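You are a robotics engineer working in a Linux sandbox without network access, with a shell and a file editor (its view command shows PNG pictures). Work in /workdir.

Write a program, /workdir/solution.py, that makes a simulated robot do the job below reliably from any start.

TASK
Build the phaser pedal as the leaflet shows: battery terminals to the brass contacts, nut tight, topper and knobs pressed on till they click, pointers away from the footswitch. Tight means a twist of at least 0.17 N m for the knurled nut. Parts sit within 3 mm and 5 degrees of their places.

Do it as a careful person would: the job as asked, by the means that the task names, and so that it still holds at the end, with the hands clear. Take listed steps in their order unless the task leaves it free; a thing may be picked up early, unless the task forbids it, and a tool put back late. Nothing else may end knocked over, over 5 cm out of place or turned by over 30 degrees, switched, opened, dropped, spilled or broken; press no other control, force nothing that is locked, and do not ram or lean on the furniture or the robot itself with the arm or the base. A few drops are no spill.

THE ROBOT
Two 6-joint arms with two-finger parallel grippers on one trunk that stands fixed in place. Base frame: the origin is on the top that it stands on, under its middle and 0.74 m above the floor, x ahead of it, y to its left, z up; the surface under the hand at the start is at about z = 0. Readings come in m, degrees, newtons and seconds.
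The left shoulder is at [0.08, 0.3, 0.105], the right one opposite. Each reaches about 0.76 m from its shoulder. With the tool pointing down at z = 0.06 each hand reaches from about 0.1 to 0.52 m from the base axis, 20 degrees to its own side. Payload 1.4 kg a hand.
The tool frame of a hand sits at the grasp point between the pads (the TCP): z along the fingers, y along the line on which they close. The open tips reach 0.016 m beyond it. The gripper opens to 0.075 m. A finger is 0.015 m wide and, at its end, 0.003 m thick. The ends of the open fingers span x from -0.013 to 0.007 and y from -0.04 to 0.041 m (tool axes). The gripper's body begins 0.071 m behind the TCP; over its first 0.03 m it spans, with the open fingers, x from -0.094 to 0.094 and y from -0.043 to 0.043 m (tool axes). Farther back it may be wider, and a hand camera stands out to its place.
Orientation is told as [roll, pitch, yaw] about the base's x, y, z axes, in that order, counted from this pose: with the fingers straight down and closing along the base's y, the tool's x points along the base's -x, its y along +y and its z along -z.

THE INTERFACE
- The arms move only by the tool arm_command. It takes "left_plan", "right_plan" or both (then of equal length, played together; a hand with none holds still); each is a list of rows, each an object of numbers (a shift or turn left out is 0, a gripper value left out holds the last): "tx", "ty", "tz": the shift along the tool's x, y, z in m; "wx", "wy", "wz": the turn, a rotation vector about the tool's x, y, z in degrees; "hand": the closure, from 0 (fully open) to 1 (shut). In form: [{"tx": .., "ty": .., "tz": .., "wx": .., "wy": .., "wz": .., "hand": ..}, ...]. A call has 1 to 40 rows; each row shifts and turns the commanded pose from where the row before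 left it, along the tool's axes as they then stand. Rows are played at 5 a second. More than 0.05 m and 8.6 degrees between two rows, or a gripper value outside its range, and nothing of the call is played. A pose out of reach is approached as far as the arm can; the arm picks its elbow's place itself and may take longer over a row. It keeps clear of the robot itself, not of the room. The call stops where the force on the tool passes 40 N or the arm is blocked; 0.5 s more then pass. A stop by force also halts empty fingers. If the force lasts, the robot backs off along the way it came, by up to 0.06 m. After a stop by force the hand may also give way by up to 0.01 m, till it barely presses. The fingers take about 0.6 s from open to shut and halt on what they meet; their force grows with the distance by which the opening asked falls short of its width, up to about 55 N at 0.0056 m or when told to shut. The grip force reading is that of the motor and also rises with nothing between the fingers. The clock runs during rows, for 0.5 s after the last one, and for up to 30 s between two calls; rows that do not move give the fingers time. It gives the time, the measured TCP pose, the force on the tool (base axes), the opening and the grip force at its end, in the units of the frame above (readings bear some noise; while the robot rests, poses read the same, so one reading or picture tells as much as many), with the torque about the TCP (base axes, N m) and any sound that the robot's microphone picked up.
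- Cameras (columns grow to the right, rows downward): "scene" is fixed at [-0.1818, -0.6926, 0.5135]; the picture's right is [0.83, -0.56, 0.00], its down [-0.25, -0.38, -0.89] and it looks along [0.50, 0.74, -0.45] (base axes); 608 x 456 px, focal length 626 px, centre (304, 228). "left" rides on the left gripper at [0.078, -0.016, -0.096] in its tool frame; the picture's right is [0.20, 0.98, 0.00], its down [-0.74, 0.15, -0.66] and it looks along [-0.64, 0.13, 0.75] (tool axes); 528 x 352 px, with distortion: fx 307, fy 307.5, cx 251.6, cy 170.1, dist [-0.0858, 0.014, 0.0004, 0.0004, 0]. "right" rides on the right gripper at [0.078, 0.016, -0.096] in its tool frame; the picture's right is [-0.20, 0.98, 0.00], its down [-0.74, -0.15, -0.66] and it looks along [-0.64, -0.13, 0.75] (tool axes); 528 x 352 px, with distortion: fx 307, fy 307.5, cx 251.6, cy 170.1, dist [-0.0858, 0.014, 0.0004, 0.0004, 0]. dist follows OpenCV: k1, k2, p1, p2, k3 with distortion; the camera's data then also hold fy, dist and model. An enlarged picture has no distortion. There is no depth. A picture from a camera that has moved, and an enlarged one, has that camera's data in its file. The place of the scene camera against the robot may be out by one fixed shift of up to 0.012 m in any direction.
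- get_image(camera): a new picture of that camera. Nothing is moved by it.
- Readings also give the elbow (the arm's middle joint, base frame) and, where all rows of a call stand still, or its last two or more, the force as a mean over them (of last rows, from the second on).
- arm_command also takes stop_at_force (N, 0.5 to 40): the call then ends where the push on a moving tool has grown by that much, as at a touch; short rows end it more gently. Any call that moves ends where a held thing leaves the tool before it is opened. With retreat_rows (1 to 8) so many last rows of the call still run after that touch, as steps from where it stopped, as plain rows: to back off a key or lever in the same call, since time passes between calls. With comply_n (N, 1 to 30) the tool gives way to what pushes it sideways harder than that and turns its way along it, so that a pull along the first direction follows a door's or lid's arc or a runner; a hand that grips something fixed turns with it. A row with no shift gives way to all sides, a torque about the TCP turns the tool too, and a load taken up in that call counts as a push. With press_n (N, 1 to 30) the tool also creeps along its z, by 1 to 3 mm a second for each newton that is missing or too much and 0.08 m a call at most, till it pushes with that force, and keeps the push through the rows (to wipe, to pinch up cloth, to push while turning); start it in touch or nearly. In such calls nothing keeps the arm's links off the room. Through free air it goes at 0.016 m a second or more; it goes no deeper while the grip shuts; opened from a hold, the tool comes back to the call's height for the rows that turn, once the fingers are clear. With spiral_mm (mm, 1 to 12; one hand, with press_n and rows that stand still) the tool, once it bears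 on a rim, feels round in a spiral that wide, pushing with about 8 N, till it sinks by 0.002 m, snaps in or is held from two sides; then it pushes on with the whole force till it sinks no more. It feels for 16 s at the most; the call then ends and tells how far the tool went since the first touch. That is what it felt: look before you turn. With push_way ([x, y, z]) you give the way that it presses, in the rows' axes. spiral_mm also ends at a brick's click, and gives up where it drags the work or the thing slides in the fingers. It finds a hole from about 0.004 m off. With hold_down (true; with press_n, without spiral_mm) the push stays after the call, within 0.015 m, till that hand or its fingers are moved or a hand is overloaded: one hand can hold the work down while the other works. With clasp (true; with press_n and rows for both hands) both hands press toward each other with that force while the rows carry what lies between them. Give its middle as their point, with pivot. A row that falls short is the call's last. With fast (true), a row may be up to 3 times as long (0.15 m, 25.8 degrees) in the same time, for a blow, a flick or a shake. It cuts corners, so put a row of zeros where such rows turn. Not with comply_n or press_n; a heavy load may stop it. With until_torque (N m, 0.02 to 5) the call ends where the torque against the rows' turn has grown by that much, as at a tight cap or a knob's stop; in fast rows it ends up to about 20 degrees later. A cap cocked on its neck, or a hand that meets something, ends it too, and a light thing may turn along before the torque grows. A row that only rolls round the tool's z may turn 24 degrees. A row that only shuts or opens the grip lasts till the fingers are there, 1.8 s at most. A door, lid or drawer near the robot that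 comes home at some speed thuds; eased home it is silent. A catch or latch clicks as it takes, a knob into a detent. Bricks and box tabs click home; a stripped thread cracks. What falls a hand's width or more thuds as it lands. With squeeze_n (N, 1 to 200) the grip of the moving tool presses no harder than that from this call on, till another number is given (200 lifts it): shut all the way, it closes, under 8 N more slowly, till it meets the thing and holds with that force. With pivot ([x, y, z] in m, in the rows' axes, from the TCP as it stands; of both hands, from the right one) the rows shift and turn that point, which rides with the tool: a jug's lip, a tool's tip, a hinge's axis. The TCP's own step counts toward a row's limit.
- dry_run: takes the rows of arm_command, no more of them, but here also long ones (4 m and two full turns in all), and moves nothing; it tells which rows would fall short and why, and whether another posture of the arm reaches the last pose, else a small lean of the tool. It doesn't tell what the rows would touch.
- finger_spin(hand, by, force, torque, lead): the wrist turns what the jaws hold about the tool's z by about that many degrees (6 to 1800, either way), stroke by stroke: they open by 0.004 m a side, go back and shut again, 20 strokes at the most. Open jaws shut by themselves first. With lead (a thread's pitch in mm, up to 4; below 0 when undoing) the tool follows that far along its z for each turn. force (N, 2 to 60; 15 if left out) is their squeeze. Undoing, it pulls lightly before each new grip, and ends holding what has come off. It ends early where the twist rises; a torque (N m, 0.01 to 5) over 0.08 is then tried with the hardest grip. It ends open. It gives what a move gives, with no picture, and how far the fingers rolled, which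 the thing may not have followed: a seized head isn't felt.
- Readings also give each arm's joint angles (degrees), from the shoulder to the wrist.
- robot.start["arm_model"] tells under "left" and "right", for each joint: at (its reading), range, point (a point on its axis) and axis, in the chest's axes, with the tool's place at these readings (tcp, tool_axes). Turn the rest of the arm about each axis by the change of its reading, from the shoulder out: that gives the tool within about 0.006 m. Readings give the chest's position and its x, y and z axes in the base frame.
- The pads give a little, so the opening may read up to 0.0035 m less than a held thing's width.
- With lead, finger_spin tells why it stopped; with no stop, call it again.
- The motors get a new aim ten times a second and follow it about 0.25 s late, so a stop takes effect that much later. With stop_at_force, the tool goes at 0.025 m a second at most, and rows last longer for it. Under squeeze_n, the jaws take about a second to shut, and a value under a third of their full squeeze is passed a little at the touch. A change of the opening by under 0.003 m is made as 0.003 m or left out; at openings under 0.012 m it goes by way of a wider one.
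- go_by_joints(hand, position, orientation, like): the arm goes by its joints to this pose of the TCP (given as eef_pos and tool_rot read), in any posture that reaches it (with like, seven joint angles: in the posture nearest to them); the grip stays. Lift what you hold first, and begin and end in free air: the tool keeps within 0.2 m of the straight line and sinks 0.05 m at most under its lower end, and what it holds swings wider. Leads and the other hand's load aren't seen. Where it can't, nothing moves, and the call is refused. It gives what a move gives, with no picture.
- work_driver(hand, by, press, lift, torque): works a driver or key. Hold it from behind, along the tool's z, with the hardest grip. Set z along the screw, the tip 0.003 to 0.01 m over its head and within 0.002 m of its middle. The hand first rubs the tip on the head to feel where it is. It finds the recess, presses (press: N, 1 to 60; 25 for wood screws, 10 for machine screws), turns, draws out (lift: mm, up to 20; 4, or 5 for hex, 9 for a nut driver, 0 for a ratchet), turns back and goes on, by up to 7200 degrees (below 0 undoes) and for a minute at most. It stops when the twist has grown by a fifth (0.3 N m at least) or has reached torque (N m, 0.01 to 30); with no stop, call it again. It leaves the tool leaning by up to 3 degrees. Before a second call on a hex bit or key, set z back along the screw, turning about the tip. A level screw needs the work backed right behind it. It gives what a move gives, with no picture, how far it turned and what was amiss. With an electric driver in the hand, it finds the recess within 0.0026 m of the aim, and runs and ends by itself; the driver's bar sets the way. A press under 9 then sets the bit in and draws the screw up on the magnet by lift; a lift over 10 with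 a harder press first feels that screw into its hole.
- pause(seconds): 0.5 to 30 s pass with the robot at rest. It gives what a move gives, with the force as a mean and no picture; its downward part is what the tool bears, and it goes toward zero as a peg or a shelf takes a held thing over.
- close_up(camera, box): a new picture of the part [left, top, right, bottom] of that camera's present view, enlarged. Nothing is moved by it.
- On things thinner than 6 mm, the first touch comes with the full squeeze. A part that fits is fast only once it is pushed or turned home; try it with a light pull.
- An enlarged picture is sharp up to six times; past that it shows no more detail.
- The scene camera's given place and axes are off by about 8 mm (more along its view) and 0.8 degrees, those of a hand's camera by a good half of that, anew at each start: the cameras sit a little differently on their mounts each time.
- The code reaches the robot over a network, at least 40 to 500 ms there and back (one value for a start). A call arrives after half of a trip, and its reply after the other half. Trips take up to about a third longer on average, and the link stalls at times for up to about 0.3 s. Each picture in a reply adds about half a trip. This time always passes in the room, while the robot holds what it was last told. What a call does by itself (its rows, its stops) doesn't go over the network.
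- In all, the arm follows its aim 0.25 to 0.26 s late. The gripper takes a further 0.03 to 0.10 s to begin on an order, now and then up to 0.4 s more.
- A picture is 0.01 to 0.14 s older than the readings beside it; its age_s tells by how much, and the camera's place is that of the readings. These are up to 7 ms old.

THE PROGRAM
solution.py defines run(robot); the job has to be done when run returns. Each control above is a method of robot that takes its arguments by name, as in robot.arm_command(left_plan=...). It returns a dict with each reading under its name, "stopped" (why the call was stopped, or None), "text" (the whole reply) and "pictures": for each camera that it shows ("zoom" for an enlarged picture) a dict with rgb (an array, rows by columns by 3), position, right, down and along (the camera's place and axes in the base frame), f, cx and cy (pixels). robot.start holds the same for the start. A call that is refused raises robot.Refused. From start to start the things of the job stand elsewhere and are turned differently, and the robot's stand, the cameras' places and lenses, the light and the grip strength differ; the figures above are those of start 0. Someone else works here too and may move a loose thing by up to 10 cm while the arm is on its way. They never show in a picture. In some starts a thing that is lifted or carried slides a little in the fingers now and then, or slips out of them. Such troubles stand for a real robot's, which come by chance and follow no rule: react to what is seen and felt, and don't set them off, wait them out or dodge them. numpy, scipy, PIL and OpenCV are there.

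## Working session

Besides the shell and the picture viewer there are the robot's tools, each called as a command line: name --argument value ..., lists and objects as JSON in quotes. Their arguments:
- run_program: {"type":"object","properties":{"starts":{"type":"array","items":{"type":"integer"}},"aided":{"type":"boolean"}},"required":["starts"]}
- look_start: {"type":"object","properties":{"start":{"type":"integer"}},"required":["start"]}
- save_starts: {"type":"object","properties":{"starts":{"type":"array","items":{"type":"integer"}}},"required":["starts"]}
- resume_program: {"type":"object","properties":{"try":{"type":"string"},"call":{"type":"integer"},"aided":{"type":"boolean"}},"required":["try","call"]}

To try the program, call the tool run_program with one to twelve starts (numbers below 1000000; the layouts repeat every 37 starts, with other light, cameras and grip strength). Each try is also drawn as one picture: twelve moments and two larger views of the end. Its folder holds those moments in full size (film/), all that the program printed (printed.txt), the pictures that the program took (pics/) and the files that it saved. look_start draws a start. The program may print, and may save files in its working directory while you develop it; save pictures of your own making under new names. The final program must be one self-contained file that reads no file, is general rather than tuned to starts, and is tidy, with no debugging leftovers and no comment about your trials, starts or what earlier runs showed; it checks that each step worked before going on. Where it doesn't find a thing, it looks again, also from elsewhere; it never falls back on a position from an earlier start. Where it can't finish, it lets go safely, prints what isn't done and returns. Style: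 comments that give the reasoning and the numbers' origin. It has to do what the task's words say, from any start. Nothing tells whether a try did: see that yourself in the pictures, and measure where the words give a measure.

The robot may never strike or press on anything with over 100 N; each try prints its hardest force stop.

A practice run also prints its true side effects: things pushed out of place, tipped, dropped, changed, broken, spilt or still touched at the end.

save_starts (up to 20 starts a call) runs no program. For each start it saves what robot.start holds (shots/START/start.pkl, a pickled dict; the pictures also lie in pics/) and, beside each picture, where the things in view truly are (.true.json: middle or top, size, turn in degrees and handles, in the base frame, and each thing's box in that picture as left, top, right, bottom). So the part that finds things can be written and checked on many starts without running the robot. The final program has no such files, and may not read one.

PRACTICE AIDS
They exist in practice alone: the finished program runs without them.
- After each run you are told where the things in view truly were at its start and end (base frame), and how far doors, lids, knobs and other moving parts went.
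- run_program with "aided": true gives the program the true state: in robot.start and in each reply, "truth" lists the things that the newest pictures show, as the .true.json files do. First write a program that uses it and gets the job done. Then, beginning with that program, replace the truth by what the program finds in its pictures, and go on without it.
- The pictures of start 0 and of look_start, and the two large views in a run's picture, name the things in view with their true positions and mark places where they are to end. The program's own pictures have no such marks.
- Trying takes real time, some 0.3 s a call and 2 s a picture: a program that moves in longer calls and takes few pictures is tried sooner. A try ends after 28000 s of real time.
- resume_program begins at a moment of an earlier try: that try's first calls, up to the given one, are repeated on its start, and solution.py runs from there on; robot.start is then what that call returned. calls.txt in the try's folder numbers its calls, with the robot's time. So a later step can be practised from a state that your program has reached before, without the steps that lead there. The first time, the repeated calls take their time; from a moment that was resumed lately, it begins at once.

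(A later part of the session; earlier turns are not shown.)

```bash
cd /workdir; cat src/g_job.py
```

```text
from f_eyes import *


# ---------------------------------------------------------------------------------------------
# The job.
# ---------------------------------------------------------------------------------------------

CROSSING = 88.0     # the finished pedal is 73 mm tall, and after a long move a hand may hang 10 mm low
TRAY = 6.0          # the height of the trays' floors
UP = np.array([0.0, 0.0, 1.0])
CAMERA_BOX = rect(60, 100, -35, 35, -90)    # the front of a hand's camera, in the tool's axes
BRACKET = bracket_shape()
LEANS = range(-35, 36, 5)                   # leaning any more, the gripper's body comes too near the table


class Missing(Exception):
    """A thing was not found from any viewpoint, so that another try is of no use."""


@dataclass
class Grip:
    arm: Arm
    tool: np.ndarray        # the tool's pose in the part's axes
    width: float            # of the part between the pads
    spare: float            # by how much the fingers are wider as they come down round it

    def opening(self):
        return min(self.width + self.spare, WIDEST)


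class Job:
    def __init__(self, robot):
        belief = Belief()
        left, right = self.arms = [Arm(robot, belief, side) for side in ("left", "right")]
        base = self.base = Thing(belief, "base", BASE)
        board = self.board = Thing(belief, "circuit board", BOARD, left, base, pose((BOARD_X, 0, STANDOFF_TOP)))
        self.shell = Thing(belief, "shell", SHELL, right, base, pose((0, 0, PLATE)))
        self.nut = Thing(belief, "nut", NUT, right, base, pose((FOOTSWITCH_X, 0, PLATE + SHELL_HEIGHT)))
        knobs = [Thing(belief, name, kind, right, board, pose((x - BOARD_X, y, KNOB_FOOT - STANDOFF_TOP)))
                 for name, kind, (x, y) in zip(("black knob", "red knob", "cream knob"),
                                               (BLACK_KNOB, RED_KNOB, CREAM_KNOB), POTS)]
        # In the leaflet's order. Each part is fitted by the arm on whose side its tray stands.
        self.parts = [Thing(belief, "first jack", JACK, left, base, pose((*JACK_SEATS[0], PLATE))),
                      Thing(belief, "second jack", JACK, left, base, pose((*JACK_SEATS[1], PLATE), 180)),
                      Thing(belief, "battery", BATTERY, left, base, pose((*BATTERY_SEAT, PLATE))),
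                      board, self.shell, self.nut,
                      Thing(belief, "topper", TOPPER, right, base, pose((FOOTSWITCH_X, 0, TOPPER_FOOT))), *knobs]
        self.eyes = Eyes(belief, self.arms, [base] + self.parts)
        self.turned = 0.0       # how far the nut has been turned down
        self.failed = []        # tool poses of picks that went wrong, as on a tray's rim, which has no model

    def other(self, arm):
        return self.arms[arm is self.arms[0]]

    # -- Getting about ------------------------------------------------------------------------

    def aloft(self, arm, tool):
        """The pose over this one at which hand and load clear everything.
        Where the reach needs it, the hand leans outward, straightens up or turns a little."""
        low = [[0, 0, TIP]] if arm.load is None else apply(arm.load.local, arm.load.kind.shape.corners())
        outward = tool[:3, 3] - arm.points[0]
        axis = np.cross(outward, UP) / norm(outward[:2])
        straighten = gap(hand_pose(tool[:3, 3], yaw_of(tool)), tool)
        for turn, share, lean in product((0, 5, -5), (0, 0.3, 0.6, 1), range(0, 45, 3)):
            high = nudge(nudge(tool, share * straighten), np.r_[0, 0, 0, lean * axis + turn * UP])
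            high = lifted(high, max(0, CROSSING - apply(high, low)[:, 2].min()))
            if arm.reaches(high, lifted(high, 10)):
                return high
        raise Trouble(f"the {arm.side} hand cannot reach over {tool[:2, 3].round()}")

    def travel(self, arm, tool, opening=None):
        """Goes straight up, then across to the pose over this one."""
        path, over_here = [self.aloft(arm, tool)], self.aloft(arm, arm.pose())
        if arm.pose()[2, 3] < over_here[2, 3] - 8:
            if opening is None:
                path.insert(0, over_here)
            else:
                arm.go(over_here)       # the fingers move only once they are clear
        arm.go(*path, opening=opening)

    def stand_by(self, arm):
        """Stands aside, where its camera sees the pedal from another side, just past the tips of the open fingers.
        From 430 mm it sees a quarter of a millimetre, and leaves the working hand room to turn."""
        target, eye = self.base.pose()[:3, 3] + 40 * UP, arm.told_mount[:3, 3]
        ray = (np.array([0, 0, TIP + 8]) - eye) / norm(np.array([0, 0, TIP + 8]) - eye)
        for distance, pitch, swing, roll in product((430, 380, 340), (-20, -28, -12), (0, 12, -12, 24, -24, 36, -36),
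                                                    (0, 20, -20)):
            tool = hand_pose((0, 0, 0), arm.swing_to(target) + swing * arm.sign, pitch)
            tool = tool @ nudge(np.eye(4), np.r_[0, 0, 0, roll * ray])
            tool[:3, 3] = target - apply(tool, eye + distance * ray)
            # It keeps away from its own shoulder and from the mast between the shoulders.
            if (norm(tool[:2, 3] - arm.points[0, :2]) > 110 and norm(tool[:2, 3]) > 140
                    and arm.reaches(tool, lifted(tool, 10))):
                trace(f'  standby {distance} {pitch} {swing} {roll} {tool[:3, 3]}')   #DEV
                if norm(gap(tool, arm.pose())) > 30 or arm.opening < WIDEST - 5:
                    self.travel(arm, tool, WIDEST)
                return
        trace('NO STANDBY')   #DEV
        self.travel(arm, self.viewpoints(arm)[0], WIDEST)

    # -- Finding things -----------------------------------------------------------------------

    @staticmethod
    def viewpoints(arm):
        """Over the arm's own tray first, then over the middle of the table, then round about."""
        s = arm.sign
        return [hand_pose(place, yaw, -3) for place, yaw in (
            ((180, s * 215, 155), 0), ((200, s * 60 - 30, 145), -s * 50), ((240, s * 200, 145), s * 5),
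            ((190, s * 290, 150), -s * 25), ((190, s * 130, 145), s * 25), ((200, s * 10, 135), -s * 10),
            ((290, s * 120, 140), -s * 35), ((170, s * 340, 150), s * 10), ((300, s * 300, 140), -s * 15),
            ((300, s * 200, 145), -s * 100))]

    def look_round(self, arm, wanted):
        """Takes a wide picture, checks the loose things in it and searches it for the wanted ones."""
        picture = arm.picture()
        if arm.load is None:
            self.eyes.see_fingers(arm, picture)
        for thing in self.eyes.things:
            if thing.found and thing.parent is None and self.eyes.see(picture, thing) is False:
                if thing is not self.base and self.eyes.look(arm, thing)[0] is False:
                    thing.lose()
        missing = [thing for thing in wanted if not (thing.found or self.search(arm, picture, thing))]
        # A small pale part may be lost in the wide view; it is sought again in an enlargement round its neighbours.
        small = [thing for thing in missing if thing.kind.patch < 20 and thing.arm is arm]
        places = np.array([thing.pose()[:3, 3] for thing in self.loose(arm) if thing.found])
        if small and len(places) and picture.inside(picture.project(arm.camera.pose(), places)[0]).all():
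            picture = arm.picture(arm.box_round(places, 45))
            for thing in small:
                self.search(arm, picture, thing)

    def search(self, arm, picture, thing):
        """As Eyes.search, but the base is sought as the pedal now looks, with all that has been fitted to it."""
        fitted = [part for part in self.parts if part.parent is thing]
        if not fitted:
            return self.eyes.search(arm, picture, thing)
        shape = Shape().add(BASE.shape, np.eye(4))
        for part in fitted:
            shape.add(part.kind.shape, part.local)
            part.found = False
        thing.kind = replace(BASE, shape=shape)
        if self.shell in fitted:
            thing.kind = replace(thing.kind, colour=SHELL.colour, patch=SHELL.patch, mark=SHELL.mark + PLATE * UP)
        try:
            return self.eyes.search(arm, picture, thing)
        finally:
            thing.kind = BASE
            for part in fitted:
                part.found = True

    def survey(self):
        """Each hand looks over its tray, then at the base, which ties the two arms' errors together."""
        for arm in self.arms:
            # The leaflet and other things stand close ahead of the hands, so they draw straight back first.
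            arm.go(hand_pose((330, arm.sign * 290, 130)), self.viewpoints(arm)[0])
            self.look_round(arm, self.loose(arm))
            arm.go(self.viewpoints(arm)[1])
            self.look_round(arm, [self.base] + self.loose(arm))
            if arm is self.arms[0]:
                arm.go(self.viewpoints(arm)[2])
                self.look_round(arm, [self.base] + self.loose(arm))
        # The jacks are alike. One has to be turned half round, which folds the arm too far close to its shoulder.
        first, second = self.parts[:2]
        shoulder = first.arm.points[0]
        if first.found and second.found and norm(second.pose()[:3, 3] - shoulder) < norm(first.pose()[:3, 3] - shoulder):
            first.seat, second.seat = second.seat, first.seat

    def loose(self, arm):
        """The parts that an arm has still to fetch; the large ones first, as they may hide the small."""
        return sorted((part for part in self.parts if part.arm is arm and part.parent is None),
                      key=lambda part: -part.kind.patch)

    def find(self, thing, arm):
        """Searches for a thing round where it was last, then from one viewpoint after another."""
        for seeker in (arm, self.other(arm)):
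            if not thing.fallen and self.search(seeker, seeker.picture(), thing):
                return
        for seeker in (arm, self.other(arm)):
            self.travel(self.other(seeker), self.viewpoints(self.other(seeker))[0])
            for count, view in enumerate(self.views_of(seeker, thing) + self.viewpoints(seeker)):
                self.travel(seeker, view, WIDEST if seeker.load is None else None)
                self.look_round(seeker, [thing])
                if thing.found:
                    return
                # A part that a few views do not show standing may have been knocked over.
                thing.fallen = thing.fallen or (count > 2 and thing is not self.base)
        raise Missing(f"the {thing.name} is nowhere to be seen")

    def views_of(self, arm, thing):
        """Tool poses from which the camera looks down on where a thing was, from three sides."""
        if thing.last is None:
            return []
        place = thing.last[:2, 3]
        views = [hand_pose((*place, 125), arm.swing_to(place) + swing, -8) @ pose((30, 0, 0)) for swing in (0, 70, -70)]
        return [view for view in views if arm.clears(lifted(view, 10), view)]

    def watch(self, thing):
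        """Both cameras look at a part and at the pedal round its seat. Returns the step from the seat to the part."""
        pedal = [part for part in (self.shell, self.board) if part.done] + [self.base]
        points = np.vstack([thing.corners(), apply(thing.goal(), np.vstack([rect(-35, 35, -30, 30, 0),
                                                                            thing.kind.shape.corners()]))])
        seen = [self.eyes.look(arm, *pedal, thing, round_about=points) for arm in (thing.arm, self.other(thing.arm))]
        trace(f"  watch {thing.name}: miss {thing.miss()} doubt {np.sqrt(np.diag(thing.doubt_from(thing.on)))}")   #DEV
        if not any(any(each[:-1]) for each in seen):
            self.base.lose()
            raise Trouble("the pedal is no longer where it was")
        if not any(each[-1] for each in seen):
            if thing.arm.load is not thing:
                thing.lose(fallen=True)
            raise Trouble(f"the {thing.name} is not where it should be")
        return thing.miss()

    # -- Picking up ---------------------------------------------------------------------------

    def lands_on_others(self, thing, shape, at, margin):
        """Whether a shape that comes straight down to this pose meets a corner of any part but this one."""
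        return any(shape.shades(at, apply(other.pose(), np.vstack(other.kind.shape.solids)), margin, -1)
                   for other in self.eyes.others(thing))

    def room_for(self, thing, tool, opening, margin):
        """Whether the open hand can come straight down to this pose without meeting another part."""
        hand = gripper_shape(opening)
        levels = np.vstack([np.linspace(solid[:4], solid[4:], 5) for solid in hand.solids])
        points = apply(tool, np.linspace(levels, np.roll(levels, 1, 1), 4, endpoint=False).reshape(-1, 3))
        # The leaflet's foot is some 180 mm beyond the pedal's middle, and it leans back by 35 degrees.
        reach = np.vstack([points, apply(tool, CAMERA_BOX)]) @ (1, 0, -0.7)
        return not (reach.max() > self.base.home[0, 3] + 160
                    or any(other.kind.shape.shades(other.pose(), points, margin, 1) for other in self.eyes.others(thing))
                    or any(self.lands_on_others(thing, shape, tool, margin) for shape in (hand, BRACKET)))

    def has_failed(self, tool):
        """Whether a pick went wrong along the same line (to 12 mm and 25 degrees) and at a lean within 40 degrees."""
        steps = [pose((0, 0, -TIP)) @ inv(failed) @ tool @ pose((0, 0, TIP)) for failed in self.failed]
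        return any(norm(step[:3, 3]) < 12 and abs(step[1, 1]) > 0.9 and tilt_of(step) < 40 for step in steps)

    def can_take(self, thing, grip, at):
        """Whether the hand reaches a part at this pose, with a margin to its neighbours like that to the part."""
        tool = at @ grip.tool
        return (not self.has_failed(tool) and grip.arm.reaches(tool, lifted(tool, 35))
                and self.room_for(thing, tool, grip.opening(), grip.spare / 4))

    def grip_for(self, thing):
        """The plainest grip that can take a part where it is and bring it to its seat; None where there is none."""
        kind, arm = thing.kind, thing.arm
        at, goal = thing.pose(), lifted(thing.goal(), kind.rest)
        hold, width = kind.holds[-1 if thing.fallen else 0]
        ways = product(kind.turns, (0,) if kind is NUT else range(-10, 31, 5), (14, 10, 7, 5))
        for turn, lean, spare in sorted(ways, key=lambda way: abs(way[1]) + 0.1 * abs(way[0]) + 150 / way[2]):
            # A leaning finger's corner comes lower than its middle, by up to 7.6 mm times the sine.
            tips = hold + 7.6 * abs(np.sin(np.radians(lean))) * UP
            grip = Grip(arm, hand_pose(tips, turn, -lean) @ pose((0, 0, -TIP)), width, spare)
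            take, leave = at @ grip.tool, goal @ grip.tool
            # The room above the seat is for the look before the part goes in, and for the arm's sag.
< truncated lines 253-331 >
...(0)
        upright, poses = self.landing(thing.kind, grip.tool, lean) < 100, []
        for (rank, place), turn in product(enumerate(self.clear_places(thing)), range(0, 360, 15)):
            at = hand_pose((0, 0, 0), turn, lean) @ inv(grip.tool)
            at[:3, 3] += np.r_[place - apply(at, middle)[:2], TRAY - apply(at, points)[:, 2].min()]
            # Upright, it is to be turned as in its seat. Otherwise the pinch is to point at the shoulder,
            # for then the wrist can lean either way about it.
            if upright:
                off = wrap(turn - yaw_of(grip.tool) - yaw_of(thing.goal()), thing.kind.period or 15)
            else:
                off = wrap(turn - 90 - grip.arm.swing_to(place), 180)
            poses.append((abs(off) + 10 * rank, at))
        return [at for _, at in sorted(poses, key=lambda each: each[0])]

    def can_leave(self, thing, grip, at):
        """Whether hand and part can come down to this pose of the part, with no other part beneath."""
        tool = at @ grip.tool
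        return (tilt_of(tool @ DOWN) < LEANS[-1] + 3 and not self.lands_on_others(thing, thing.kind.shape, at, 4.0)
                and self.can_take(thing, grip, at) and grip.arm.clears(tool))

    def pinch_grips(self, thing, tool, width):
        """The grips of either hand that can take a part with the fingertips at this pose in it, or a little past."""
        at = thing.pose()
        floor = apply(at, np.vstack(thing.kind.shape.solids))[:, 2].min()
        past = min(5, apply(at @ tool, rect(-3.4, 7.6, 0, 0, 0))[:, 2].min() - floor - 1)
        grips = [Grip(arm, tool @ pose((0, 0, past - TIP)), width, spare)
                 for arm, spare in product((thing.arm, self.other(thing.arm)), (14, 7))]
        return [grip for grip in grips
                if self.can_take(thing, grip, at) and grip.arm.clears(lifted(at @ grip.tool, 35), at @ grip.tool)]

    def shift_for(self, thing):
        """The grip with which to shift a part. Leaning 35 degrees one way and then the other, a hand rolls it by 70;
        it topples the rest of the way by itself. So a part that is upside down is first laid on its side."""
        at, ways = thing.pose(), []
        for (heading, middle, width), flip, turn in product(thing.kind.pinches, (0, 180), range(-180, 180, 5)):
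            tool = hand_pose(middle, heading + flip, turn)
            take_lean, askew = tilt_of(at @ tool @ DOWN), abs((at @ tool)[2, 1])
            for lean in LEANS if take_lean < LEANS[-1] + 3 else ():
                left = self.landing(thing.kind, tool, lean)
                if 90 * (left // 100) < tilt_of(at) + 30:
                    ways.append((left + 0.7 * max(take_lean, abs(lean)) + 100 * askew, tool, width, lean))
        grips = {}
        for _, tool, width, lean in sorted(ways, key=lambda way: way[0]):
            if id(tool) not in grips:
                grips[id(tool)] = self.pinch_grips(thing, tool, width)
            for grip in grips[id(tool)]:
                if any(self.can_leave(thing, grip, leave) for leave in self.set_downs(thing, grip, lean)):
                    trace(f"  shift {thing.name} by {grip.arm.side} w{width} leans {tilt_of(at @ tool @ DOWN):.0f} {lean} landing {self.landing(thing.kind, tool, lean):.0f}")   #DEV
                    return grip
        # A fresh look may show it otherwise, and what went wrong once may work then.
        thing.lose()
        self.failed.clear()
        raise Trouble(f"no hand can take the {thing.name} as it lies")

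    def shift(self, thing):
        grip = self.shift_for(thing)
        idle = self.other(grip.arm)
        self.travel(idle, self.viewpoints(idle)[0])
        self.fetch(thing, grip)
        self.set_down(grip.arm)

    def leave_for(self, thing, grip):
        """The pose in which to leave a part that is held so: on its tray, and as near upright as it gets."""
        leans = sorted(LEANS, key=lambda lean: self.landing(thing.kind, grip.tool, lean) + 0.7 * abs(lean))
        ways = [at for lean in leans for at in self.set_downs(thing, grip, lean)]
        # The place where it was first seen is the best, unless it has just been taken from there.
        ways.insert(0 if norm(gap(thing.pose(), thing.home)) > 25 else len(ways), thing.home)
        for at in ways:
            if self.can_leave(thing, grip, at):
                trace(f"  set down {thing.name} at {at[:3, 3]} t{tilt_of(at):.0f} y{yaw_of(at):.0f} lean {tilt_of(at @ grip.tool @ DOWN):.0f}")   #DEV
                return at
        raise Trouble(f"there is no place to set the {thing.name} down")

    def set_down(self, arm):
        """Touches the held part down with a light push and lets go. It will be looked for afresh."""
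        thing = arm.load
        at = self.leave_for(thing, Grip(arm, inv(thing.local), arm.load_width, 7))
        tool = at @ inv(thing.local)
        self.travel(arm, tool)
        self.eyes.look(arm, thing)
        # It may have slid in the fingers on the way.
        points = np.vstack(thing.kind.shape.solids)
        tool = lifted(tool, apply(at, points)[:, 2].min() - apply(tool @ thing.local, points)[:, 2].min())
        arm.go(lifted(tool, 10), pace=15)
        arm.press(tool, 3, pace=2.5)
        self.let_go(arm, None)
        thing.lose(fallen=True)
        arm.go(self.aloft(arm, arm.pose()))

    # -- Fitting ------------------------------------------------------------------------------

    def holding(self, thing, height):
        """The tool pose that holds a part this high over its seat."""
        return lifted(thing.goal(), height) @ inv(thing.local)

    def line_up(self, thing):
        """Brings a held part to just over its seat, correcting on the way down so that no joint has to reverse."""
        arm, entry = thing.arm, thing.kind.entry
        for height in (13, 6, 4, 3.5, 3.5, None):
            miss = self.watch(thing)
            # The chamfers of pockets, pins and shafts lead in what is off by a millimetre.
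            if height is None or (miss[2] < entry + 7 and norm(miss[:2]) < 0.9):
                return
            arm.go(self.holding(thing, entry + height), pace=15)

    def unsettle(self, thing):
        """After a push, the pedal and the part in the fingers may have given; board and shell have some play, too."""
        for each in (self.base, self.board, self.shell):
            if each is self.base or each.done:
                each.loosen([0.4, 0.4, 0, 0, 0, 0.3])
        thing.loosen([0.3, 0.3, 0.4, 0.7, 0.7, 0.7])

    def insert(self, thing):
        """Lowers a held part into its seat with a light push. Where it lands on a rim it is lifted and aimed anew."""
        arm, kind = thing.arm, thing.kind
        self.travel(arm, self.holding(thing, kind.entry + 12))
        for _ in range(6):
            self.line_up(thing)
            # In stages of 7 mm, so that a part that is caught meets 3 N more at most.
            stages = int(np.ceil((kind.entry - kind.rest) / 7))
            for height in np.linspace(kind.entry, kind.rest, stages + 1)[1:]:
                arm.run(arm.route([self.holding(thing, height)], 2.5))
                trace(f"  lowered {thing.name} to {height:.1f}: {thing.miss()} F {arm.push}")   #DEV
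                if thing.miss()[2] > height + 4:
                    break
            else:
                arm.press(self.holding(thing, kind.rest), 6)
            self.unsettle(thing)
            miss = self.watch(thing)
            # The fingertips may land on a pocket's wall first; a part that is level drops the rest of the way.
            if miss[2] < kind.rest + (3.0 if kind.rest == 0 and norm(miss[3:5]) < 3 else 1.5):
                return
            trace(f" {thing.name} caught at {thing.miss()}")   #DEV
            arm.go(self.holding(thing, kind.entry + 10), pace=10)
        raise Trouble(f"the {thing.name} will not go into its seat")

    def snap(self, thing):
        """Presses harder step by step till the part clicks."""
        arm = thing.arm
        arm.heard.clear()
        for force in (12, 16, 19, 22, 25):
            arm.press(self.holding(thing, thing.miss()[2]), force)
            trace(f"  press {force}: F {arm.push} {thing.miss()} {arm.heard}")   #DEV
            if any("snap" in sound or "click" in sound for sound in arm.heard):
                return self.unsettle(thing)
        raise Trouble(f"the {thing.name} did not click")

    def over_nut(self, heading):
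        """The fingertips just above the nut's foot, and so far above the shell that they cannot drag on it."""
        height = max(self.nut.miss()[2] + 1, 5)
        return hand_pose(self.nut.goal()[:3, 3] + (height + TIP) * UP, heading)

    def tighten(self):
        """Turns the nut down, stroke by stroke, till the wrist feels about twice the twist that is asked for."""
        nut, arm = self.nut, self.nut.arm
        if abs(arm.opening - 40) > 3:
            arm.relax(40)
        if norm(gap(self.over_nut(0), arm.pose())[:3]) > 15:
            self.travel(arm, self.over_nut(0), 40)
            self.watch(nut)
            arm.go(lifted(self.over_nut(0), 20), pace=15)
        for _ in range(18):     # 6.4 mm of thread of 1 mm pitch take 11 strokes of 210 degrees
            # The wrist rolls 118 degrees either way from the heading of the arm itself.
            middle, heading = arm.swing_to(nut.pose()[:3, 3]), yaw_of(arm.pose())
            swing = [turn for turn in range(-115, 116, 5) if arm.reaches(self.over_nut(middle + turn))]
            if len(swing) < 12:
                raise Trouble("the hand has no room to turn the nut")
            start, sweep = middle + swing[-2], swing[-2] - swing[1]
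            arm.roll(self.over_nut(heading), wrap(heading - middle) - swing[-2], 20)
            self.base.loosen([1, 1, 0, 0, 0, 1])
            lift = self.watch(nut)[2]
            if norm(gap(arm.pose(), self.over_nut(start))[:3]) > 2.5:
                arm.go(self.over_nut(start), pace=10)
            arm.stay(opening=0, squeeze_n=200)
            if abs(arm.opening - NUT_WIDTH) > 4:
                raise Trouble("the fingers did not close on the nut")
            turned, twists = self.stroke(self.over_nut(start), sweep, lift)
            trace(f"  stroke from {lift:.2f}: {turned:.0f} of {sweep} {np.array(twists)}")   #DEV
            nut.put(self.base, pose(nut.seat[:3, 3] + (lift - turned / 360) * UP, yaw_of(nut.local) - turned),
                    [0.3, 0.3, 0.3, 0.5, 0.5, 4])
            arm.relax(40)
            if len(twists) > 1 and np.mean(twists[-2:]) > 0.27:
                return
        raise Trouble("the nut does not get tight")

    def stroke(self, begin, sweep, lift):
        """Turns the gripped nut clockwise. Returns how far, and the twists that were read once it began to bind."""
        arm, turned, twists = self.nut.arm, 0.0, []
        # It runs free for six turns, till it is seen on the shell. What surely is free is done in one go.
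        free = min(sweep, 5.5 * 360 - self.turned, 360 * (lift - 0.4))
        if free > 30:
            arm.roll(begin, free, 20, 5)
            turned = free
        # The twist rises by 0.02 N m a degree at most. A push of 16 N keeps the pedal from turning along below 0.5 N m.
        while turned < sweep - 5 and len(twists) < 5 and not (len(twists) > 1 and twists[-1] > 0.36):
            step = min(sweep - turned, 20 if arm.twist < 0.12 else 6)
            arm.press(begin @ pose(yaw=turned + step), 16, pace=6)
            turned += step
            trace(f"   turn {turned:.0f} M {arm.twist} F {arm.push} w {arm.opening:.1f}")   #DEV
            if arm.twist > 0.2:
                twists.append(arm.twist)
        self.turned += turned
        return turned, twists

    def let_go(self, arm, parent):
        """Eases the push and opens the fingers a little."""
        thing, arm.load = arm.load, None
        thing.hand_to(parent, [0.5, 0.5, 1, 1.5, 1.5, 1.5])
        arm.relax(40 if thing is self.nut else min(arm.load_width + 8, WIDEST))

    def seated(self, thing):
        """The task allows 3 mm and 5 degrees. Nut and topper may be turned any way."""
        miss = thing.miss()
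        turn = tilt_of(inv(thing.goal()) @ thing.pose()) if thing.kind in (NUT, TOPPER) else norm(miss[3:])
        return norm(miss[:2]) < 2.5 and abs(miss[2]) < 1.5 and turn < 4

    def fit(self, thing):
        """Takes a part from wherever it has got to into its seat, and checks it there with the hand lifted off."""
        arm, kind = thing.arm, thing.kind
        for each in (self.base, thing):
            if not each.found:
                self.find(each, self.other(arm) if arm.load else arm)
        thing.fast = thing.fast and norm(thing.miss()[:2]) < 5
        if thing.parent is None and (thing.fast or (self.seated(thing) and not kind.snaps and kind is not NUT)):
            thing.hand_to(self.base, np.zeros(6))       # it has fallen into its seat, or was only lost from view
        elif not thing.fast:
            grip = self.grip_for(thing) if arm.load is None else None
            if arm.load is None and grip is None:
                return self.shift(thing)
            self.stand_by(self.other(arm))
            if grip is not None:
                self.fetch(thing, grip)
            self.insert(thing)
            checkpoint(self, "in " + thing.name)   #DEV
            if kind.snaps:
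                self.snap(thing)
            thing.fast = kind.snaps or kind is NUT
            self.let_go(arm, self.base)
        self.stand_by(self.other(arm))
        if kind is NUT:
            self.tighten()
        arm.go(self.aloft(arm, arm.pose()))
        self.base.loosen([1, 1, 0, 0, 0, 1])
        self.watch(thing)
        if not self.seated(thing):
            raise Trouble(f"the {thing.name} is not in its seat")
        thing.done = True
        trace(f" done {thing.name} {thing.miss()}")   #DEV
        checkpoint(self, "done " + thing.name)   #DEV

    def give_up(self, arm):
        """Sets a held part down, and lifts the hand clear."""
        if arm.load is not None:
            self.set_down(arm)
        elif arm.opening < 30:
            arm.relax(30)
        self.travel(arm, self.viewpoints(arm)[0])

    def build(self):
        self.survey()
        for part in self.parts:
            for _ in range(20):
                try:
                    # A part that did not go in gets a fresh grip, unless it was the pedal that had moved.
                    for arm in self.arms:
                        if arm.load is not None and self.base.found:
                            self.give_up(arm)
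                    if not part.done:
                        self.fit(part)
                except Trouble as trouble:
                    print(f"Trying again: {trouble}.")
                    trace(f"  TROUBLE {trouble}")   #DEV
                    checkpoint(self, "trouble " + part.name)   #DEV
            if not (part.done or part.fast):
                return
```

```bash
cd /workdir; sed -n 250,335p src/g_job.py; cat src/h_run.py; cat tmp/expd.py; cat tmp/exp.py
```

```text
            grip = Grip(arm, hand_pose(tips, turn, -lean) @ pose((0, 0, -TIP)), width, spare)
            take, leave = at @ grip.tool, goal @ grip.tool
            # The room above the seat is for the look before the part goes in, and for the arm's sag.
            if (tilt_of(at) < 30 and arm.reaches(leave, lifted(leave, kind.entry + 22))
                    and self.can_take(thing, grip, at)
                    and (not kind.snaps or self.room_for(thing, leave, width + 8, spare / 7 - 0.5))
                    and arm.clears(lifted(take, 35), take, lifted(take, -3))):
                trace(f"  grip {thing.name} {turn} {lean} {spare}")   #DEV
                return grip
        return None

    def come_down(self, thing, grip):
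        """Comes down round a part in stages and looks each time. Returns the step that is left to the grip's pose."""
        arm = grip.arm
        for _ in range(8):
            if self.eyes.look(arm, thing)[0] is False:
                thing.lose()
                raise Trouble(f"the {thing.name} is no longer where it was")
            tool = thing.pose() @ grip.tool
            miss, across = gap(tool, arm.pose())[:3], tool[:3, 1]
            trace(f"  pick {thing.name}: miss {miss} F {arm.push}")   #DEV
            # The tray may keep the fingertips from going as low as they would.
            if arm.push > arm.TOUCH or (norm(miss[:2]) < 1.5 and (abs(miss[2]) < 1 or (miss[2] > -6 and arm.push > 3))):
                break
            # The fingers pass the part's top only once they are in line, and along its sides even where it leans.
            above = thing.corners()[:, 2].max() - apply(tool, (0, 0, TIP))[2] + 8
            if -miss[2] < above - 8 or (-miss[2] < above + 8 and abs(across @ miss) < max(grip.spare / 2 - 1.5, 1.2)):
                above = 0
            way = UP - across * across[2]
            arm.go(nudge(tool, np.r_[above * way / way[2], 0, 0, 0]), pace=15)
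        return miss

    def fetch(self, thing, grip):
        """Goes over a part, makes sure that it and its neighbours are still there, and picks it up."""
        arm = grip.arm
        self.travel(arm, thing.pose() @ grip.tool, grip.opening())
        self.look_round(arm, self.loose(arm))
        if not (thing.found and self.can_take(thing, grip, thing.pose())):
            raise Trouble(f"the {thing.name} or its neighbour is no longer where it was")
        if norm(gap(self.aloft(arm, thing.pose() @ grip.tool), arm.pose())) > 15:
            self.travel(arm, thing.pose() @ grip.tool)
        self.failed.append(thing.pose() @ grip.tool)        # till it has worked
        miss = self.come_down(thing, grip)
        if miss[2] > -6:
            arm.stay(opening=0, squeeze_n=thing.kind.squeeze)
        trace(f"  gripped {thing.name}: opening {arm.opening:.1f}")   #DEV
        if not -4.5 < arm.opening - grip.width < 3:
            arm.stay(opening=grip.opening())
            arm.go(self.aloft(arm, arm.pose()))
            thing.lose(fallen=True)
            raise Trouble(f"the fingers did not get hold of the {thing.name}")
        self.failed.pop()
        # The jaws shove it to their middle and turn it square to them.
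        thing.hand_to(arm, [0.4, 0.4 + abs(arm.pose()[:3, 1] @ miss), 0.3, 1.0, 1.0, 1.5])
        arm.load, arm.load_width = thing, grip.width
        self.eyes.look(arm, thing)
        trace(f"  held {thing.name}: {gap(thing.local, inv(grip.tool))}")   #DEV

    # -- Shifting a part that cannot be fitted from where or how it lies ----------------------

    def clear_places(self, thing):
        """Places on a part's tray, between those at which parts were first seen; the most open first."""
        homes = [part.home[:2, 3] for part in self.parts if part.arm is thing.arm and part.home is not None]
        others = [other.pose() for other in self.eyes.others(thing)]
        # The rails on which the board stood remain in its tray.
        others += [self.board.home] * (self.board.home is not None)
        places = [(a + b) / 2 for a, b in combinations_with_replacement(homes, 2)]
        return sorted(places, key=lambda place: -min(norm(place - at[:2, 3]) for at in others))[:6]

    @staticmethod
    def landing(kind, tool, lean):
        """What is left to put right when a hand that holds a part so lets go at this lean: 100 for each quarter turn
        by which the part comes to lie off upright, and the degrees through which it has to topple."""
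        length, _, height = np.ptp(apply(pose(yaw=-yaw_of(tool)), np.vstack(kind.shape.solids)), axis=0)
        tipping = np.degrees(np.arctan2(length, height))        # rolled any further, it falls on its side
        roll = tilt_of(hand_pose((0, 0, 0), 0, lean) @ inv(tool))
        quarters = int(roll + 10 > tipping) + int(roll + 10 > 180 - tipping)       # 10 degrees are for safety
        return 100 * quarters + abs(roll - 90 * quarters)

    def set_downs(self, thing, grip, lean):
        """Poses in which a hand that leans so can bring a part down on its tray, the best first."""
        points, middle = np.vstack(thing.kind.shape.solids), thing.kind.shape.corners().mean(0)
        upright, poses = self.landing(thing.kind, grip.tool, lean) < 100, []
        for (rank, place), turn in product(enumerate(self.clear_places(thing)), range(0, 360, 15)):
            at = hand_pose((0, 0, 0), turn, lean) @ inv(grip.tool)
            at[:3, 3] += np.r_[place - apply(at, middle)[:2], TRAY - apply(at, points)[:, 2].min()]
from g_job import *


def run(robot):
    job = Job(robot)
    try:
        job.build()
    except (Trouble, Missing) as trouble:
        print(f"Stopped: {trouble}.")
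    for arm in job.arms:
        try:
            job.give_up(arm)
        except Trouble as trouble:
            print(f"The {arm.side} hand could not be cleared: {trouble}.")
    left = [part.name for part in job.parts if not part.done]
    print("Not done: " + ", ".join(left) + "." if left else "The pedal is built.")
def main(robot):
    job = Job(robot)
    seed = int(abs(robot.start['left_eef_pos'][2]) * 1e6) + int(abs(robot.start['right_eef_pos'][2]) * 1e4)
    rng = np.random.default_rng(seed)
    group = int(rng.integers(3) == 2)
    if group == 0:
        drops, last = {'battery': 3, 'circuit board': 3}, 4
    else:
        drops, last = {n: 1 for n in ('first jack', 'shell', 'nut', 'topper', rng.choice(['red knob', 'cream knob', 'black knob']))}, 10
    shove = rng.choice(['circuit board', 'shell', 'nut', 'topper', 'red knob'])
    plain, story = Job.insert, []

    def insert(self, thing):
        nonlocal shove
        arm = thing.arm
        if drops.get(thing.name, 0) <= 0:
            if thing.name == shove:
                shove = None
                story.append('SHOVE')
                a = rng.uniform(0, 6.28)
                self.base.local = nudge(self.base.local, [35 * np.cos(a), 35 * np.sin(a), 0, 0, 0, 0])
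            return plain(self, thing)
        drops[thing.name] -= 1
        homes = np.mean([p.home[:2, 3] for p in self.parts if p.arm is arm and p.home is not None], axis=0)
        for _ in range(50):
            place = (thing.home[:2, 3] + homes) / 2 + rng.normal(0, 8, 2)
            tool = hand_pose((*place, 110), rng.uniform(-100, 60), rng.uniform(-35, 35), rng.uniform(-30, 30))
            if group:
                tool = nudge(arm.pose(), np.r_[0, 0, rng.uniform(45, 70), rng.normal(0, 5 if thing.kind is SHELL else 18, 2), 0])
            if arm.reaches(tool) and self.room_for(thing, tool, 60, 0) and arm.clears(tool):
                break
        if group:
            arm.go(lifted(arm.pose(), 35), tool)
        else:
            self.travel(arm, tool)
        arm.load = None
        thing.lose(fallen=True)
        arm.stay(3, opening=WIDEST)
        arm.stay(3)
        raise Trouble(f'DROP {thing.name}')
    Job.insert = insert
    plain_shift = Job.shift

    def shift(self, thing):
        story.append(f'shift{tilt_of(thing.pose()):.0f}')
        plain_shift(self, thing)
    Job.shift = shift
    try:
        job.survey()
        for part in job.parts[:last]:
            same = []
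            for _ in range(24):
                try:
                    for arm in job.arms:
                        if arm.load is not None and job.base.found:
                            job.give_up(arm)
                    if not part.done:
                        job.fit(part)
                except Trouble as trouble:
                    trace(f"  TROUBLE {trouble}")
                    text = str(trouble).replace('the ', '').replace('circuit ', '')
                    story.append(text[:34])
                    checkpoint(job, 'trouble')
                    same.append(text[:20])
                    if same.count(text[:20]) > 5:
                        return
            if not part.done:
                return
        story.append('ALL DONE')
    except Missing as m:
        story.append(str(m))
        checkpoint(job, 'missing')
    finally:
        print(group, '; '.join(story))


GROUP = None
def main(robot):
    final_run(robot)
```

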